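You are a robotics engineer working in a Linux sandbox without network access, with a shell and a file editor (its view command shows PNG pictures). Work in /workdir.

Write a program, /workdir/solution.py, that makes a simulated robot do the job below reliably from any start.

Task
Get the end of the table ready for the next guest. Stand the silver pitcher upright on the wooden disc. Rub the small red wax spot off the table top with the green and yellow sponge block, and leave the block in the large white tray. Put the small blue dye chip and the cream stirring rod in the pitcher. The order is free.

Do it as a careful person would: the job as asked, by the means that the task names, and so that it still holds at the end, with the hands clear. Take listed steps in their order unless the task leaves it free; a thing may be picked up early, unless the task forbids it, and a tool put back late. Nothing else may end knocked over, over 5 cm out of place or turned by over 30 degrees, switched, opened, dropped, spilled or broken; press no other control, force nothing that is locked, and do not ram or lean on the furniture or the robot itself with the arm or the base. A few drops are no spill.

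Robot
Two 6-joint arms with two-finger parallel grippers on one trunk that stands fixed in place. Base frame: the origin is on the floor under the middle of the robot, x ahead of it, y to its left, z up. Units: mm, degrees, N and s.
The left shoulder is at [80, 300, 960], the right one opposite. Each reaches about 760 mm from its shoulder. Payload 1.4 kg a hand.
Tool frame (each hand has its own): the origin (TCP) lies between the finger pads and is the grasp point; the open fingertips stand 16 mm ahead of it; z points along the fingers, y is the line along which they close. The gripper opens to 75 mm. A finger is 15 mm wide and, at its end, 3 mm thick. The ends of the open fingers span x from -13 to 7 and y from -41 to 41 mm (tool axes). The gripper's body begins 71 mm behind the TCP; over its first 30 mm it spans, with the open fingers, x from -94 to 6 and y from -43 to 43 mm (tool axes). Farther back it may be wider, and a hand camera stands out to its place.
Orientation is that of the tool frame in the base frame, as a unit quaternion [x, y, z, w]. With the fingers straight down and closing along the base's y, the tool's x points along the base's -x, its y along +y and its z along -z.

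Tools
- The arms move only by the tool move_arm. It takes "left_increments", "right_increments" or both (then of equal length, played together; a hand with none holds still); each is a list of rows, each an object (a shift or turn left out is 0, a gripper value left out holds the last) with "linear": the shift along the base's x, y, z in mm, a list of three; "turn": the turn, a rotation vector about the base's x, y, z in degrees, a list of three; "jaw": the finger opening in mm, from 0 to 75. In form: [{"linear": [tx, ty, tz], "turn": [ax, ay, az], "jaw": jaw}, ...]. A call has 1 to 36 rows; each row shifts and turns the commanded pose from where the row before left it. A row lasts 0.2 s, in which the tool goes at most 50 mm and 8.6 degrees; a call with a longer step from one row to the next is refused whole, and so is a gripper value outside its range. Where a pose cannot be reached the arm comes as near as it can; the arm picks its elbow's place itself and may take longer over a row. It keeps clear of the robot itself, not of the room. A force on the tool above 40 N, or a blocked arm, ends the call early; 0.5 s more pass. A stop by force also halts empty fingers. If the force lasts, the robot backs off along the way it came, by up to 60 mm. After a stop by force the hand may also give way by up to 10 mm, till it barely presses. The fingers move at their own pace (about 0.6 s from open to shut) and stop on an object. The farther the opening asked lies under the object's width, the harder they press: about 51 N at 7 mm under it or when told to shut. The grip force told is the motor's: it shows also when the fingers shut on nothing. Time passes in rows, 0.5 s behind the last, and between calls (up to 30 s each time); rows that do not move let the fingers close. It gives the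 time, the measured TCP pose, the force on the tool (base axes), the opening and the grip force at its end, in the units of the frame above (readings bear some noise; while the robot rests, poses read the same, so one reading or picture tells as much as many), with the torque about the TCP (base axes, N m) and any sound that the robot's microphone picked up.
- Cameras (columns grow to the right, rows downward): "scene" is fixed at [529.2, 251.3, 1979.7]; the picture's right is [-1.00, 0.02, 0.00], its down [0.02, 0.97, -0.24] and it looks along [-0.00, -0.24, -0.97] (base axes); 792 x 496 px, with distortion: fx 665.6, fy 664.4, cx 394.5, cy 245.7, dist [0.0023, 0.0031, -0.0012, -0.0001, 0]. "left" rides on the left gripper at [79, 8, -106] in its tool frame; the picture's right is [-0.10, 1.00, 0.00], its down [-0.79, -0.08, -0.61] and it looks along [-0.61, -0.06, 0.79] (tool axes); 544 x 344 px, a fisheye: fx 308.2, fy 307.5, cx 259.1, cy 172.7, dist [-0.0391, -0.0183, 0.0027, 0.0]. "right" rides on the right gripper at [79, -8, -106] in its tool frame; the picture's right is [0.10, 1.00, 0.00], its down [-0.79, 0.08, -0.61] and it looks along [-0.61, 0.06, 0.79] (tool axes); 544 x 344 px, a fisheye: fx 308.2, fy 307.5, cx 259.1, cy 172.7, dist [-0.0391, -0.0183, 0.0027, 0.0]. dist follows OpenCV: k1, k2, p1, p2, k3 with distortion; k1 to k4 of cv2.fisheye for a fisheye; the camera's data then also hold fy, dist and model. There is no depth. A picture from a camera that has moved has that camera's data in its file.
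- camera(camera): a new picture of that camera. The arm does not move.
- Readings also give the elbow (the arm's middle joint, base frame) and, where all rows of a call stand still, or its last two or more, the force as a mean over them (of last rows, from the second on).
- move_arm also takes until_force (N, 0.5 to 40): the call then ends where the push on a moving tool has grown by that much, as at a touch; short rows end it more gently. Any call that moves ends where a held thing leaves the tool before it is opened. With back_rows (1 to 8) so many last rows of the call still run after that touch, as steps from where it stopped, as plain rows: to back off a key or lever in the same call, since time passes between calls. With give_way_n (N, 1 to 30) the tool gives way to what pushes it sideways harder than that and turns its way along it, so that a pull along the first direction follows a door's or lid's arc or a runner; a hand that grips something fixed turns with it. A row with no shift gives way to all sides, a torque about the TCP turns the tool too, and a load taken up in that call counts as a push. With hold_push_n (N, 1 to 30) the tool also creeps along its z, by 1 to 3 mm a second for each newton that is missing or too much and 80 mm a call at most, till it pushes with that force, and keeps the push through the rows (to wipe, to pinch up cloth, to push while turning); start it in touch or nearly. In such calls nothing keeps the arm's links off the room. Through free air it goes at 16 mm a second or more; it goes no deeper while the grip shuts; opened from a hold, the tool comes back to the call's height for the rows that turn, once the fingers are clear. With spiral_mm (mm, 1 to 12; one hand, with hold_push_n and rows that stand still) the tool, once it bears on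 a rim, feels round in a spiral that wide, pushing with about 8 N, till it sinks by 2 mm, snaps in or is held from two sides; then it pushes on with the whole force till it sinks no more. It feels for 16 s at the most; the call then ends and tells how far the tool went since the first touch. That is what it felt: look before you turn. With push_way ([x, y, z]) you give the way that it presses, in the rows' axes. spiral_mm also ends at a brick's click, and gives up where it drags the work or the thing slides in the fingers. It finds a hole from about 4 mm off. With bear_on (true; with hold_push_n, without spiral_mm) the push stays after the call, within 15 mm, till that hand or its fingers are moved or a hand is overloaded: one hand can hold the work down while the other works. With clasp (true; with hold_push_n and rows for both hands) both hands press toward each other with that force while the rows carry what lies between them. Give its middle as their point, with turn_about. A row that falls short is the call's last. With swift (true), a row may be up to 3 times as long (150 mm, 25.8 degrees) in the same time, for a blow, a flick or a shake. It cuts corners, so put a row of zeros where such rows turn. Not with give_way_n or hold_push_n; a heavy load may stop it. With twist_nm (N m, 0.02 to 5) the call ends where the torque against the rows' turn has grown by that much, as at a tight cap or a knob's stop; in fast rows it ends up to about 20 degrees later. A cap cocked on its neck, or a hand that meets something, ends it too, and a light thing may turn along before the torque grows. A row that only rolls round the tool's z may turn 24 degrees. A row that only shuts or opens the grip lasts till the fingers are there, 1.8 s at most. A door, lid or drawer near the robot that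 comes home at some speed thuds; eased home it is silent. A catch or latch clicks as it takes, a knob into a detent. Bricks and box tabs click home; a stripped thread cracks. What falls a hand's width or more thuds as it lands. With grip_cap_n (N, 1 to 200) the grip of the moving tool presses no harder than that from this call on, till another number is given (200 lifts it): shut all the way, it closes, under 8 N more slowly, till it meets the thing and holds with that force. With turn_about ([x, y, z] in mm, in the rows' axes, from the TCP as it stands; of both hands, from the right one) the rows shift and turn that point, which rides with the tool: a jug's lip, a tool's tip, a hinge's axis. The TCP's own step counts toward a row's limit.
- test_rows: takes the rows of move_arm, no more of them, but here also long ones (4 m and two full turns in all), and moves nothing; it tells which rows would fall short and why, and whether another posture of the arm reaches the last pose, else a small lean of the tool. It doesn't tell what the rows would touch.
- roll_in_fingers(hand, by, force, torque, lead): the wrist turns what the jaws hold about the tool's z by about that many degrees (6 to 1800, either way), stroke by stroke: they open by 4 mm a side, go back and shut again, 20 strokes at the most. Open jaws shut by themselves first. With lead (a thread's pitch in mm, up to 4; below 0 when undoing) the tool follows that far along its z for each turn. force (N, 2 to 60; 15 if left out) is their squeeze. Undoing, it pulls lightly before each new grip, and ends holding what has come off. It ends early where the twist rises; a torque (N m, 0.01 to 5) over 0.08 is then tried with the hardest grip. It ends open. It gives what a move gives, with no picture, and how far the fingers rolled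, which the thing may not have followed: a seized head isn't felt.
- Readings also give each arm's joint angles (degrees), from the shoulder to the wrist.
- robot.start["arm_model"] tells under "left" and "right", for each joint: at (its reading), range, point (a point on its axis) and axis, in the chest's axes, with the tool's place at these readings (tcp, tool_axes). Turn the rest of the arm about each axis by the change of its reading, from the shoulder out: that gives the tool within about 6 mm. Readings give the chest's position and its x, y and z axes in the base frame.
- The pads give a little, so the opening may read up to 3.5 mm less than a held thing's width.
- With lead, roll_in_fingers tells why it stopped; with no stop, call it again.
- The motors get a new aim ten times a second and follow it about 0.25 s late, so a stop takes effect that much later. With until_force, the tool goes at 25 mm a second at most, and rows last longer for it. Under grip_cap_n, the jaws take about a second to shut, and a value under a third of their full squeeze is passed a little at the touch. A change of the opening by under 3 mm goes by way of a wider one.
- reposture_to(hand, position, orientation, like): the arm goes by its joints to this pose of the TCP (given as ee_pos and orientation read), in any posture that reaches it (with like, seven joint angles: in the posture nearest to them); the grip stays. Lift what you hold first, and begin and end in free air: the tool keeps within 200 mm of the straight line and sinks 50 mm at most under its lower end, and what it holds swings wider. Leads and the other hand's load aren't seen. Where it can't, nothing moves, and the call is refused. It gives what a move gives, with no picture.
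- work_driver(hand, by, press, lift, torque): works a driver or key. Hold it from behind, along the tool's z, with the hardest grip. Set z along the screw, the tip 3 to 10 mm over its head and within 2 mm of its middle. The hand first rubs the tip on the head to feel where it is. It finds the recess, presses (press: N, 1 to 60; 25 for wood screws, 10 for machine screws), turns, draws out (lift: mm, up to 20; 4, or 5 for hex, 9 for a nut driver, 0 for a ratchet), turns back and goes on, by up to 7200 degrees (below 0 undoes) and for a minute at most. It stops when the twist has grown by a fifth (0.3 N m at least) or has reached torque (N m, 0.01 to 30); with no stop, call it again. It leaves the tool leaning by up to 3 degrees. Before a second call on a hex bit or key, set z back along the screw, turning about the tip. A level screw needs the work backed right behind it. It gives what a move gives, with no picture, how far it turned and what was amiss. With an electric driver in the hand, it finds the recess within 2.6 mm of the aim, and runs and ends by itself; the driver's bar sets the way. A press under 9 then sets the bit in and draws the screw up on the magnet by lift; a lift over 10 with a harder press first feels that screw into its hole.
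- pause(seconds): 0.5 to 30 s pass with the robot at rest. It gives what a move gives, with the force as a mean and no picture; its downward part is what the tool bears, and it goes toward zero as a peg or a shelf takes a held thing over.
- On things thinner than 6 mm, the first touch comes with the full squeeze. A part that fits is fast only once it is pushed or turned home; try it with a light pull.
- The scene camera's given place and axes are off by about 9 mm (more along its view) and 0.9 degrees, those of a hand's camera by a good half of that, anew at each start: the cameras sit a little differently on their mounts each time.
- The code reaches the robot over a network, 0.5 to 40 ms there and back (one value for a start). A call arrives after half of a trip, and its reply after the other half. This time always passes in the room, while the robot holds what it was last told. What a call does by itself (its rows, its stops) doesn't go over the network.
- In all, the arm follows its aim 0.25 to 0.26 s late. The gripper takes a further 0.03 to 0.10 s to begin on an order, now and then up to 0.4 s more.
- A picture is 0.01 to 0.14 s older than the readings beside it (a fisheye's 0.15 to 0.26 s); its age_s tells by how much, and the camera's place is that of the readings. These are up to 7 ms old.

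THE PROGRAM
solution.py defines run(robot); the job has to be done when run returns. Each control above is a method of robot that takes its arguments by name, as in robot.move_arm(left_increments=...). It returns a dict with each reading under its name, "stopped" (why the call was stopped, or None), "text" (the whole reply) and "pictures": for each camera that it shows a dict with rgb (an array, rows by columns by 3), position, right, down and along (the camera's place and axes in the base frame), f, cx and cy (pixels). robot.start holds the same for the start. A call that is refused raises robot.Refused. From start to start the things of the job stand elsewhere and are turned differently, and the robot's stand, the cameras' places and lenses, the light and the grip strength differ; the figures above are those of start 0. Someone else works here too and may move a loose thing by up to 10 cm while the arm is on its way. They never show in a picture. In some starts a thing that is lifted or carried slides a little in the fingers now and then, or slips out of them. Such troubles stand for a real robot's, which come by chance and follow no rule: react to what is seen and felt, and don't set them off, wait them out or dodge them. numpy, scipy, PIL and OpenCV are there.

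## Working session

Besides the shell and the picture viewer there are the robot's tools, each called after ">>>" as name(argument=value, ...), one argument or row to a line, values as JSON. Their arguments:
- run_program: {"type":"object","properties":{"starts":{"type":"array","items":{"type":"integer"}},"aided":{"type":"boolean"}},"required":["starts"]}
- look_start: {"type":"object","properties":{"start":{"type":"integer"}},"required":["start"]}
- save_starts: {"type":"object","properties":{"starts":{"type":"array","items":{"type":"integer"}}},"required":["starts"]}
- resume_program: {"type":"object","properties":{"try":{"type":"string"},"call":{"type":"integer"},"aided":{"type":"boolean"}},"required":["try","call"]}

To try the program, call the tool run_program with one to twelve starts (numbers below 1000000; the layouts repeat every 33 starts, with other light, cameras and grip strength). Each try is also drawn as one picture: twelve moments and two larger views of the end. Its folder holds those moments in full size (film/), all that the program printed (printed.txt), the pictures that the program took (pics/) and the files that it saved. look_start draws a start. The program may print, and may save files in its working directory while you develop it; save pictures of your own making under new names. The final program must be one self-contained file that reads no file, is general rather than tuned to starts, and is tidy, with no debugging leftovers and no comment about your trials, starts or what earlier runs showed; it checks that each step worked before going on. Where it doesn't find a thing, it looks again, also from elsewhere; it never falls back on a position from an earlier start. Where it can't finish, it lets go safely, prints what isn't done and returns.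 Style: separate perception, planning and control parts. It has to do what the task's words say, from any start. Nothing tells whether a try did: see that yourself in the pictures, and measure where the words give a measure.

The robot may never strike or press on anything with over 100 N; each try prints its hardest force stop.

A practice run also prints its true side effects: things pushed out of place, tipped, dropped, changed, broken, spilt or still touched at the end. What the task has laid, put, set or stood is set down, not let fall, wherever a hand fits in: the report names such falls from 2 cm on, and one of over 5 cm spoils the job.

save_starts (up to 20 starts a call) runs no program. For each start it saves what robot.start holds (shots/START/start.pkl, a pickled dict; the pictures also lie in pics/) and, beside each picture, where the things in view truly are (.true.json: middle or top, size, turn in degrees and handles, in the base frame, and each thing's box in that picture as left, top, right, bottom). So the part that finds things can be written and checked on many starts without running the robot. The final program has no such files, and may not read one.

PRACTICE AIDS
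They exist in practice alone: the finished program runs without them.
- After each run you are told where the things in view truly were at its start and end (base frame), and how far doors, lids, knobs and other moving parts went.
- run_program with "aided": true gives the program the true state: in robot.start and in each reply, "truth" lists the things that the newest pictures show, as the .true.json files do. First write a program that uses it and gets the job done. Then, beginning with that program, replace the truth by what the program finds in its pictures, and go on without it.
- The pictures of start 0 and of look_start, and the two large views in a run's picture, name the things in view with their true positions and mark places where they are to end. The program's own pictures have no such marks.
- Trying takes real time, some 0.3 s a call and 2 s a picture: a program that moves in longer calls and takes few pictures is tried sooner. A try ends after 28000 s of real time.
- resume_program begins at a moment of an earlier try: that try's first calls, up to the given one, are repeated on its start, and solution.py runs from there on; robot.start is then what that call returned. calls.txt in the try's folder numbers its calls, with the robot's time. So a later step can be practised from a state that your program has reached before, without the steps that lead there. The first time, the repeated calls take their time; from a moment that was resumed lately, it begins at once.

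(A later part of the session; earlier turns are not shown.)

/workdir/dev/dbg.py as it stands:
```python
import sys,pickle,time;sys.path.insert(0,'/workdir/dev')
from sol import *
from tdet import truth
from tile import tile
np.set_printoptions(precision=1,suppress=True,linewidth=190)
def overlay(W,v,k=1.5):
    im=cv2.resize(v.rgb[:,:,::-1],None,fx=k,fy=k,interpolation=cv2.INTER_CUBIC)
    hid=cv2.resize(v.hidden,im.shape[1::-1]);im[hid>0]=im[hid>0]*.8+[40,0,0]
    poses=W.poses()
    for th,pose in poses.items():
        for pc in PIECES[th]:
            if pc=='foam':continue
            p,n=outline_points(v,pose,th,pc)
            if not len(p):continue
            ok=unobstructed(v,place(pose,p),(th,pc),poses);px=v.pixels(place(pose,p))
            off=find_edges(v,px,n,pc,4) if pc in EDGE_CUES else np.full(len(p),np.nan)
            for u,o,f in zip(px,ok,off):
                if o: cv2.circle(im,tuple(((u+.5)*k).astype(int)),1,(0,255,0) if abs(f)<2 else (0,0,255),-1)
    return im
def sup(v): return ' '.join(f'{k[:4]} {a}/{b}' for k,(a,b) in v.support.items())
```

>>> run_program(
  starts=[0,1,2,5,6,7],
  aided=true,
)

```text
start 0: the program ran to its end; ended at 127 s after 56 calls; force stops 0; side effects: bench sponge is still touched; picture: runs/011_start0/film.png
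truly, at the start (base frame, mm): pouring pitcher middle [649.0, -72.0, 960.0], turned 95.0 degrees; large wooden lid middle [528.0, 151.0, 907.0], turned 177.0 degrees; sponge middle [455.0, -251.0, 916.0]; work tray middle [758.0, -125.0, 920.0], turned 85.0 degrees; dye chip middle [474.0, 12.0, 906.0], turned 81.0 degrees; stirring rod middle [397.0, 207.0, 907.0], turned 180.0 degrees
truly, at the end (base frame, mm): pouring pitcher middle [519.0, 175.0, 970.0], turned 105.0 degrees; large wooden lid middle [528.0, 151.0, 907.0], turned 177.0 degrees; sponge middle [452.0, -69.0, 944.0]; work tray middle [758.0, -125.0, 920.0], turned 85.0 degrees; dye chip middle [474.0, 12.0, 906.0], turned 81.0 degrees; stirring rod middle [397.0, 207.0, 907.0], turned 180.0 degrees
STEP #14 t33 pitcher>disc 1.3 r/60
STEP #45 t98 sponge>wax>tray 1.3 r/38
Traceback (most recent call last):
  File "/workdir/dev/rec.py", line 63, in run
    try: sol.run(robot)
         ~~~~~~~^^^^^^^
  File "/workdir/dev/sol.py", line 2427, in run
    undone = job.run()
  File "/workdir/dev/sol.py", line 2197, in run
    self.attempt(step)
    ~~~~~~~~~~~~^^^^^^
  File "/workdir/dev/rec.py", line 46, in attempt
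    s.say(f'STEP #{s.robot.n} t{s.world.readings["clock"]:.0f}',d(t));s.load=s.planner().load(t.thing);s.moving=();super().attempt(t);W=s.world
                                                                                                                   ~~~~~~~~~~~~~~~^^^
  File "/workdir/dev/sol.py", line 2204, in attempt
    self.carry_out(step)
    ~~~~~~~~~~~~~~^^^^^^
  File "/workdir/dev/sol.py", line 2296, in carry_out
    self.wipe(step.hand)
    ~~~~~~~~~^^^^^^^^^^^
  File "/workdir/dev/sol.py", line 2372, in wipe
    down = self.tool_for(hand, station, self.bring(hand, station)[1])
                                        ~~~~~~~~~~^^^^^^^^^^^^^^^
  File "/workdir/dev/sol.py", line 2344, in bring
    self.look(hand)
    ~~~~~~~~~^^^^^^
  File "/workdir/dev/rec.py", line 41, in look
    v=super().look(c);W=s.world;cv2.imwrite(f'o{s.k:03d}_{c}.jpg',overlay(W,v));print(f'  {s.k} #{s.robot.n} t{W.readings["clock"]:.0f}',c,sup(v),'|',errs(s.robot,W))
                                                                                                                                                      ~~~~^^^^^^^^^^^
  File "/workdir/dev/rec.py", line 22, in errs
    e=place(W.pose(th),np.array([MID[th]],float))[0]-t['centre'];o.append(f"{th[:3]}({e[0]:.0f},{e[1]:.0f},{e[2]:.0f})"+(f"tilt {tilt_of(W.pose(th)):.0f}/{t['tilt']}" if th in W.holders and th in('pitcher','sponge') else ''))
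                                                                                                                                                           ~^^^^^^^^
KeyError: 'tilt'

 t=127

start 1: the program ran to its end; ended at 289 s after 129 calls; force stops 0; side effects: bench sponge is still touched; picture: runs/011_start1/film.png
truly, at the start (base frame, mm): pouring pitcher middle [635.0, -186.0, 960.0], turned 125.0 degrees; large wooden lid middle [690.0, 205.0, 907.0], turned 150.0 degrees; sponge middle [439.0, -189.0, 916.0]; work tray middle [756.0, -178.0, 920.0], turned 115.0 degrees; dye chip middle [461.0, 113.0, 906.0], turned -1.0 degrees; stirring rod middle [397.0, 207.0, 907.0], turned 180.0 degrees
truly, at the end (base frame, mm): pouring pitcher middle [660.0, 203.0, 970.0], turned -177.0 degrees; large wooden lid middle [690.0, 205.0, 907.0], turned 150.0 degrees; sponge middle [458.0, -77.0, 943.0]; work tray middle [756.0, -178.0, 920.0], turned 115.0 degrees; dye chip middle [717.0, 229.0, 924.0], turned 54.0 degrees; stirring rod middle [683.0, 197.0, 984.0], turned -45.0 degrees
STEP #14 t33 pitcher>table 0.3 r/48+10
STEP #39 t100 chip>pitcher 0.2 l/12
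STEP #65 t156 rod>pitcher 0.5 l/27
   !! dye chip moved [454. -48. 910.] -> [461. -54. 910.] before look 27
STEP #91 t216 pitcher>disc 0.0 l/62H
STEP #118 t265 sponge>wax>tray 1.2 r/38
Traceback (most recent call last):
  File "/workdir/dev/rec.py", line 63, in run
    try: sol.run(robot)
         ~~~~~~~^^^^^^^
  File "/workdir/dev/sol.py", line 2427, in run
    undone = job.run()
  File "/workdir/dev/sol.py", line 2197, in run
    self.attempt(step)
    ~~~~~~~~~~~~^^^^^^
  File "/workdir/dev/rec.py", line 46, in attempt
    s.say(f'STEP #{s.robot.n} t{s.world.readings["clock"]:.0f}',d(t));s.load=s.planner().load(t.thing);s.moving=();super().attempt(t);W=s.world
                                                                                                                   ~~~~~~~~~~~~~~~^^^
  File "/workdir/dev/sol.py", line 2204, in attempt
    self.carry_out(step)
    ~~~~~~~~~~~~~~^^^^^^
  File "/workdir/dev/sol.py", line 2296, in carry_out
    self.wipe(step.hand)
    ~~~~~~~~~^^^^^^^^^^^
  File "/workdir/dev/sol.py", line 2372, in wipe
    down = self.tool_for(hand, station, self.bring(hand, station)[1])
                                        ~~~~~~~~~~^^^^^^^^^^^^^^^
  File "/workdir/dev/sol.py", line 2344, in bring
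    self.look(hand)
    ~~~~~~~~~^^^^^^
  File "/workdir/dev/rec.py", line 41, in look
    v=super().look(c);W=s.world;cv2.imwrite(f'o{s.k:03d}_{c}.jpg',overlay(W,v));print(f'  {s.k} #{s.robot.n} t{W.readings["clock"]:.0f}',c,sup(v),'|',errs(s.robot,W))
                                                                                                                                                      ~~~~^^^^^^^^^^^
  File "/workdir/dev/rec.py", line 22, in errs
    e=place(W.pose(th),np.array([MID[th]],float))[0]-t['centre'];o.append(f"{th[:3]}({e[0]:.0f},{e[1]:.0f},{e[2]:.0f})"+(f"tilt {tilt_of(W.pose(th)):.0f}/{t['tilt']}" if th in W.holders and th in('pitcher','sponge') else ''))
                                                                                                                                                           ~^^^^^^^^
KeyError: 'tilt'

 t=289

start 2: the program ran to its end; ended at 61 s after 25 calls; force stops 0; side effects: bench sponge is still touched; picture: runs/011_start2/film.png
truly, at the start (base frame, mm): pouring pitcher middle [808.0, -212.0, 960.0], turned -83.0 degrees; large wooden lid middle [623.0, 102.0, 907.0], turned -34.0 degrees; sponge middle [392.0, -196.0, 916.0]; work tray middle [697.0, -162.0, 920.0], turned -93.0 degrees; dye chip middle [426.0, 253.0, 906.0], turned 127.0 degrees; stirring rod middle [347.0, 257.0, 907.0], turned 180.0 degrees; votive jar middle [580.0, -105.0, 929.0], turned -93.0 degrees; extra long wick middle [580.0, -105.0, 968.0], turned -93.0 degrees
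truly, at the end (base frame, mm): pouring pitcher middle [808.0, -212.0, 960.0], turned -83.0 degrees; large wooden lid middle [623.0, 102.0, 907.0], turned -34.0 degrees; sponge middle [406.0, -23.0, 942.0]; work tray middle [697.0, -162.0, 920.0], turned -93.0 degrees; dye chip middle [426.0, 253.0, 906.0], turned 127.0 degrees; stirring rod middle [347.0, 257.0, 907.0], turned 180.0 degrees; extra long wick middle [580.0, -105.0, 968.0], turned -93.0 degrees; votive jar middle [580.0, -105.0, 929.0], turned -93.0 degrees
STEP #14 t32 sponge>wax>table 0.4 r/20
Traceback (most recent call last):
  File "/workdir/dev/rec.py", line 63, in run
    try: sol.run(robot)
         ~~~~~~~^^^^^^^
  File "/workdir/dev/sol.py", line 2427, in run
    undone = job.run()
  File "/workdir/dev/sol.py", line 2197, in run
    self.attempt(step)
    ~~~~~~~~~~~~^^^^^^
  File "/workdir/dev/rec.py", line 46, in attempt
    s.say(f'STEP #{s.robot.n} t{s.world.readings["clock"]:.0f}',d(t));s.load=s.planner().load(t.thing);s.moving=();super().attempt(t);W=s.world
                                                                                                                   ~~~~~~~~~~~~~~~^^^
  File "/workdir/dev/sol.py", line 2204, in attempt
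    self.carry_out(step)
    ~~~~~~~~~~~~~~^^^^^^
  File "/workdir/dev/sol.py", line 2296, in carry_out
    self.wipe(step.hand)
    ~~~~~~~~~^^^^^^^^^^^
  File "/workdir/dev/sol.py", line 2372, in wipe
    down = self.tool_for(hand, station, self.bring(hand, station)[1])
                                        ~~~~~~~~~~^^^^^^^^^^^^^^^
  File "/workdir/dev/sol.py", line 2344, in bring
    self.look(hand)
    ~~~~~~~~~^^^^^^
  File "/workdir/dev/rec.py", line 41, in look
    v=super().look(c);W=s.world;cv2.imwrite(f'o{s.k:03d}_{c}.jpg',overlay(W,v));print(f'  {s.k} #{s.robot.n} t{W.readings["clock"]:.0f}',c,sup(v),'|',errs(s.robot,W))
                                                                                                                                                      ~~~~^^^^^^^^^^^
  File "/workdir/dev/rec.py", line 22, in errs
    e=place(W.pose(th),np.array([MID[th]],float))[0]-t['centre'];o.append(f"{th[:3]}({e[0]:.0f},{e[1]:.0f},{e[2]:.0f})"+(f"tilt {tilt_of(W.pose(th)):.0f}/{t['tilt']}" if th in W.holders and th in('pitcher','sponge') else ''))
                                                                                                                                                           ~^^^^^^^^
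KeyError: 'tilt'

 t=61

start 5: the program ran to its end; ended at 118 s after 54 calls; force stops 0; side effects: bench sponge is still touched; picture: runs/011_start5/film.png
truly, at the start (base frame, mm): pouring pitcher middle [626.0, 2.0, 960.0], turned 95.0 degrees; large wooden lid middle [608.0, 196.0, 907.0], turned 81.0 degrees; sponge middle [388.0, -228.0, 916.0]; work tray middle [736.0, -50.0, 920.0], turned 85.0 degrees; dye chip middle [387.0, 77.0, 906.0], turned -114.0 degrees; stirring rod middle [347.0, 257.0, 907.0], turned 180.0 degrees
truly, at the end (base frame, mm): pouring pitcher middle [606.0, 215.0, 970.0], turned 95.0 degrees; large wooden lid middle [608.0, 196.0, 907.0], turned 81.0 degrees; sponge middle [405.0, -20.0, 946.0]; work tray middle [736.0, -52.0, 920.0], turned 86.0 degrees; dye chip middle [387.0, 77.0, 906.0], turned -114.0 degrees; stirring rod middle [347.0, 257.0, 907.0], turned 180.0 degrees
STEP #14 t33 pitcher>disc 1.8 l/60+10
STEP #40 t88 sponge>wax>tray 1.3 r/45
Traceback (most recent call last):
  File "/workdir/dev/rec.py", line 63, in run
    try: sol.run(robot)
         ~~~~~~~^^^^^^^
  File "/workdir/dev/sol.py", line 2427, in run
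    undone = job.run()
  File "/workdir/dev/sol.py", line 2197, in run
    self.attempt(step)
    ~~~~~~~~~~~~^^^^^^
  File "/workdir/dev/rec.py", line 46, in attempt
    s.say(f'STEP #{s.robot.n} t{s.world.readings["clock"]:.0f}',d(t));s.load=s.planner().load(t.thing);s.moving=();super().attempt(t);W=s.world
                                                                                                                   ~~~~~~~~~~~~~~~^^^
  File "/workdir/dev/sol.py", line 2204, in attempt
    self.carry_out(step)
    ~~~~~~~~~~~~~~^^^^^^
  File "/workdir/dev/sol.py", line 2296, in carry_out
    self.wipe(step.hand)
    ~~~~~~~~~^^^^^^^^^^^
  File "/workdir/dev/sol.py", line 2372, in wipe
    down = self.tool_for(hand, station, self.bring(hand, station)[1])
                                        ~~~~~~~~~~^^^^^^^^^^^^^^^
  File "/workdir/dev/sol.py", line 2344, in bring
    self.look(hand)
    ~~~~~~~~~^^^^^^
  File "/workdir/dev/rec.py", line 41, in look
    v=super().look(c);W=s.world;cv2.imwrite(f'o{s.k:03d}_{c}.jpg',overlay(W,v));print(f'  {s.k} #{s.robot.n} t{W.readings["clock"]:.0f}',c,sup(v),'|',errs(s.robot,W))
                                                                                                                                                      ~~~~^^^^^^^^^^^
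  File "/workdir/dev/rec.py", line 22, in errs
    e=place(W.pose(th),np.array([MID[th]],float))[0]-t['centre'];o.append(f"{th[:3]}({e[0]:.0f},{e[1]:.0f},{e[2]:.0f})"+(f"tilt {tilt_of(W.pose(th)):.0f}/{t['tilt']}" if th in W.holders and th in('pitcher','sponge') else ''))
                                                                                                                                                           ~^^^^^^^^
KeyError: 'tilt'

 t=118

start 6: the program ran to its end; ended at 357 s after 155 calls; force stops 0; side effects: bench sponge is still touched; picture: runs/011_start6/film.png
truly, at the start (base frame, mm): pouring pitcher middle [645.0, -309.0, 960.0], turned 55.0 degrees; large wooden lid middle [752.0, -73.0, 907.0], turned -33.0 degrees; sponge middle [325.0, -204.0, 916.0]; work tray middle [695.0, -419.0, 920.0], turned 45.0 degrees; dye chip middle [604.0, -64.0, 906.0], turned 160.0 degrees; stirring rod middle [640.0, 149.0, 907.0], turned 135.0 degrees
truly, at the end (base frame, mm): pouring pitcher middle [726.0, -78.0, 970.0], turned -168.0 degrees; large wooden lid middle [752.0, -73.0, 907.0], turned -33.0 degrees; sponge middle [484.0, -87.0, 944.0]; work tray middle [695.0, -419.0, 920.0], turned 45.0 degrees; dye chip middle [757.0, -87.0, 924.0], turned 101.0 degrees; stirring rod middle [757.0, -64.0, 984.0], turned 14.0 degrees
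STEP #14 t33 pitcher>table 0.0 r/48
STEP #35 t86 pitcher>table 0.0 r/48
STEP #60 t142 chip>pitcher 0.8 r/41
STEP #86 t201 rod>pitcher 3.6 l/38+10
STEP #116 t282 pitcher>disc 0.0 r/62H
STEP #144 t332 sponge>wax>tray 0.7 r/30
Traceback (most recent call last):
  File "/workdir/dev/rec.py", line 63, in run
    try: sol.run(robot)
         ~~~~~~~^^^^^^^
  File "/workdir/dev/sol.py", line 2427, in run
    undone = job.run()
  File "/workdir/dev/sol.py", line 2197, in run
    self.attempt(step)
    ~~~~~~~~~~~~^^^^^^
  File "/workdir/dev/rec.py", line 46, in attempt
    s.say(f'STEP #{s.robot.n} t{s.world.readings["clock"]:.0f}',d(t));s.load=s.planner().load(t.thing);s.moving=();super().attempt(t);W=s.world
                                                                                                                   ~~~~~~~~~~~~~~~^^^
  File "/workdir/dev/sol.py", line 2204, in attempt
    self.carry_out(step)
    ~~~~~~~~~~~~~~^^^^^^
  File "/workdir/dev/sol.py", line 2296, in carry_out
    self.wipe(step.hand)
    ~~~~~~~~~^^^^^^^^^^^
  File "/workdir/dev/sol.py", line 2372, in wipe
    down = self.tool_for(hand, station, self.bring(hand, station)[1])
                                        ~~~~~~~~~~^^^^^^^^^^^^^^^
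  File "/workdir/dev/sol.py", line 2344, in bring
    self.look(hand)
    ~~~~~~~~~^^^^^^
  File "/workdir/dev/rec.py", line 41, in look
    v=super().look(c);W=s.world;cv2.imwrite(f'o{s.k:03d}_{c}.jpg',overlay(W,v));print(f'  {s.k} #{s.robot.n} t{W.readings["clock"]:.0f}',c,sup(v),'|',errs(s.robot,W))
                                                                                                                                                      ~~~~^^^^^^^^^^^
  File "/workdir/dev/rec.py", line 22, in errs
    e=place(W.pose(th),np.array([MID[th]],float))[0]-t['centre'];o.append(f"{th[:3]}({e[0]:.0f},{e[1]:.0f},{e[2]:.0f})"+(f"tilt {tilt_of(W.pose(th)):.0f}/{t['tilt']}" if th in W.holders and th in('pitcher','sponge') else ''))
                                                                                                                                                           ~^^^^^^^^
KeyError: 'tilt'

 t=357

start 7: the program ran to its end; ended at 308 s after 139 calls; force stops 0; side effects: bench sponge is still touched; picture: runs/011_start7/film.png
truly, at the start (base frame, mm): pouring pitcher middle [760.0, -267.0, 960.0], turned -175.0 degrees; large wooden lid middle [575.0, 207.0, 907.0], turned 103.0 degrees; sponge middle [492.0, -266.0, 916.0]; work tray middle [812.0, -157.0, 920.0], turned 175.0 degrees; dye chip middle [600.0, 87.0, 906.0], turned 54.0 degrees; stirring rod middle [447.0, 207.0, 907.0], turned 180.0 degrees
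truly, at the end (base frame, mm): pouring pitcher middle [562.0, 182.0, 970.0], turned -114.0 degrees; large wooden lid middle [575.0, 207.0, 907.0], turned 103.0 degrees; sponge middle [501.0, -80.0, 945.0]; work tray middle [814.0, -158.0, 920.0], turned 176.0 degrees; dye chip middle [603.0, 187.0, 924.0], turned 7.0 degrees; stirring rod middle [569.0, 214.0, 984.0], turned 67.0 degrees; extra long wick middle [873.0, -42.0, 968.0], turned 176.0 degrees; votive jar middle [873.0, -42.0, 929.0], turned 176.0 degrees
STEP #14 t33 pitcher>table 0.4 r/48+10H
STEP #42 t106 chip>pitcher 1.1 l/36
STEP #72 t167 pitcher>disc 0.0 l/40
STEP #102 t226 rod>pitcher 0.5 l/27
   !! dye chip moved [578.  45. 964.] -> [603. 187. 924.] before look 33
STEP #128 t282 sponge>wax>table 0.4 r/20
Traceback (most recent call last):
  File "/workdir/dev/rec.py", line 63, in run
    try: sol.run(robot)
         ~~~~~~~^^^^^^^
  File "/workdir/dev/sol.py", line 2427, in run
    undone = job.run()
  File "/workdir/dev/sol.py", line 2197, in run
    self.attempt(step)
    ~~~~~~~~~~~~^^^^^^
  File "/workdir/dev/rec.py", line 46, in attempt
    s.say(f'STEP #{s.robot.n} t{s.world.readings["clock"]:.0f}',d(t));s.load=s.planner().load(t.thing);s.moving=();super().attempt(t);W=s.world
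                                                                                                                   ~~~~~~~~~~~~~~~^^^
  File "/workdir/dev/sol.py", line 2204, in attempt
    self.carry_out(step)
    ~~~~~~~~~~~~~~^^^^^^
  File "/workdir/dev/sol.py", line 2296, in carry_out
    self.wipe(step.hand)
    ~~~~~~~~~^^^^^^^^^^^
  File "/workdir/dev/sol.py", line 2372, in wipe
    down = self.tool_for(hand, station, self.bring(hand, station)[1])
                                        ~~~~~~~~~~^^^^^^^^^^^^^^^
  File "/workdir/dev/sol.py", line 2344, in bring
    self.look(hand)
    ~~~~~~~~~^^^^^^
  File "/workdir/dev/rec.py", line 41, in look
    v=super().look(c);W=s.world;cv2.imwrite(f'o{s.k:03d}_{c}.jpg',overlay(W,v));print(f'  {s.k} #{s.robot.n} t{W.readings["clock"]:.0f}',c,sup(v),'|',errs(s.robot,W))
                                                                                                                                                      ~~~~^^^^^^^^^^^
  File "/workdir/dev/rec.py", line 22, in errs
    e=place(W.pose(th),np.array([MID[th]],float))[0]-t['centre'];o.append(f"{th[:3]}({e[0]:.0f},{e[1]:.0f},{e[2]:.0f})"+(f"tilt {tilt_of(W.pose(th)):.0f}/{t['tilt']}" if th in W.holders and th in('pitcher','sponge') else ''))
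                                                                                                                                                           ~^^^^^^^^
KeyError: 'tilt'

 t=308
```

```bash
cd /workdir; ls; wc -l parts/*.py; cat dev/rec.py
```

```text
dev
parts
parts_v1
pics
runs
shots
solution.py
start0
view
   269 parts/p0_base.py
   342 parts/p1_see.py
   244 parts/p2_fit.py
   360 parts/p3_world.py
   189 parts/p4_space.py
   624 parts/p5_plan.py
   131 parts/p6_arms.py
   271 parts/p7_job.py
  2430 total
from dbg import *
import copy,traceback,glob,os
class Rec:
    """dev wrapper: records calls"""
    def __init__(s,r): s.r=r;s.start=r.start;s.Refused=r.Refused;s.log=[];s.job=None;s.truth=None;s.n=0;s.pic=None
    def move_arm(s,**k):
        rep=s.r.move_arm(**k);s.n+=1;h='left' if 'left_increments' in k else 'right';a=s.job.arms[h]
        s.log.append(dict(n=s.n,h=h,rows=len(k[h+'_increments']),first=k[h+'_increments'][0],last=k[h+'_increments'][-1]=={},aim=a.aim.copy(),wanted=a.wanted.copy(),lead=a.lead.copy(),trim=a.trim.copy(),lt=None if a.load_trim is None else a.load_trim.copy(),force=a.force.copy(),lever=a.lever.copy(),held=s.job.world.held(h),rep={x:v for x,v in rep.items() if x not in('pictures','truth')}))
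        extra=[l for l in rep['text'].split('\n') if l and not l.startswith(('clock','left','right','chest'))]
        if extra or rep['stopped']: print(f'   #{s.n} NOTE',rep['stopped'],' / '.join(extra)[:300])
        return rep
    def camera(s,**k):
        rep=s.r.camera(**k);s.n+=1;s.truth=rep.get('truth');s.pic=rep['pictures'][k['camera']];return rep
    def __getattr__(s,n): return getattr(s.r,n)
KEY=dict(pitcher='pitcher',disc='lid',tray='tray',chip='chip',rod='rod',sponge='sponge',jar='jar')
MID=dict(pitcher=(27.5,0,56),disc=(0,0,7),tray=(0,0,20),chip=(0,0,6),rod=(0,0,7),sponge=(0,0,16),jar=(0,0,25))
def errs(R,W,names=None):
    o=[]
    for th in names or KEY:
        for t in R.truth or []:
            if KEY[th] in t['name'] and th in W.anchors and not (th=='chip' and W.holders.get(th)=='pitcher'):
                e=place(W.pose(th),np.array([MID[th]],float))[0]-t['centre'];o.append(f"{th[:3]}({e[0]:.0f},{e[1]:.0f},{e[2]:.0f})"+(f"tilt {tilt_of(W.pose(th)):.0f}/{t['tilt']}" if th in W.holders and th in('pitcher','sponge') else ''))
    return ' '.join(o)
def d(t): 
    return f"{t.thing}>{'wax>'*(len(t.stations)>1)}{t.stations[-1].base} {t.cost:.1f}"+(f" {t.hand[0]}/{lean_of(t.grip):.0f}"+(f'+{t.tip}' if t.tip else '')+('H' if t.thing=='pitcher' and np.hypot(*t.grip[:2,3])>85 else '') if t.hand else '')
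class DJob(Job):
    def __init__(s,robot):
        R=Rec(robot);R.job=s;super().__init__(R);s.k=0;s.hist=[];s.brief=[];s.last={}
    def say(s,*a):
        t=' '.join(map(str,a));print(t);s.brief.append(t)
    def view(s,c):
        v=super().view(c);s.k+=1;W=copy.copy(s.world);W.readings={k:x for k,x in W.readings.items() if k not in('pictures','truth')}
        pickle.dump((W,c,s.robot.pic,s.robot.truth),open(f'w{s.k:03d}.pkl','wb'))
        for t in s.robot.truth or []:
            n=t['name'];p=np.array(t['centre'])
            if n in s.last and np.linalg.norm(p-s.last[n])>4 and not any(KEY[x] in n for x in s.moving): s.say(f'   !! {n} moved',s.last[n],'->',p,f'before look {s.k}')
            s.last[n]=p
        return v
    moving=()
    def look(s,c):
        v=super().look(c);W=s.world;cv2.imwrite(f'o{s.k:03d}_{c}.jpg',overlay(W,v));print(f'  {s.k} #{s.robot.n} t{W.readings["clock"]:.0f}',c,sup(v),'|',errs(s.robot,W))
        for th,h in W.holders.items():
            if h in SIDE: print('     held',th,W.opening(h),W.readings[h+'_finger_force'],W.belief.get(th))
        return v
    def attempt(s,t):
        s.say(f'STEP #{s.robot.n} t{s.world.readings["clock"]:.0f}',d(t));s.load=s.planner().load(t.thing);s.moving=();super().attempt(t);W=s.world
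        s.say('   after:',errs(s.robot,W),'inside',W.seen_inside,'wax',None if W.wax is None else len(W.wax),'offdisc %.0f'%flat_distance(W.pose('pitcher'),W.pose('disc')) if t.stations[-1].base=='disc' and 'pitcher' in W.anchors else '')
    def pick(s,t):
        a=s.arms[t.hand];orig=a.set_jaws
        def sj(o,*k):
            if o==0: s.moving=s.load;tgt=s.world.pose(t.thing)@t.grip;print('     grip err',(inverse(tgt)@s.world.tool(t.hand))[:3,3],'%.1f'%gap_between(tgt,s.world.tool(t.hand))[1],'force',s.world.force(t.hand))
            r=orig(o,*k)
            if o==0: print('     shut',r)
            return r
        a.set_jaws=sj
        try: super().pick(t)
        finally: del a.set_jaws
    def recover(s,h):
        s.say('   RECOVER',f'#{s.robot.n}',sys.exc_info()[1]);super().recover(h)
def run(robot):
    import sol,builtins
    J=DJob(robot);sol.Job=lambda r:J;out=open('full.txt','w',buffering=1);real=sys.stdout;sys.stdout=out
    try: sol.run(robot)
    except Exception: J.say(traceback.format_exc())
    finally:
        sys.stdout=real;out.close();pickle.dump(J.robot.log,open('log.pkl','wb'))
        print('\n'.join(l for l in J.brief if not l.startswith('   after')));print(open('full.txt').read().split('\n')[-2], 't=%.0f'%J.world.readings['clock'])
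```

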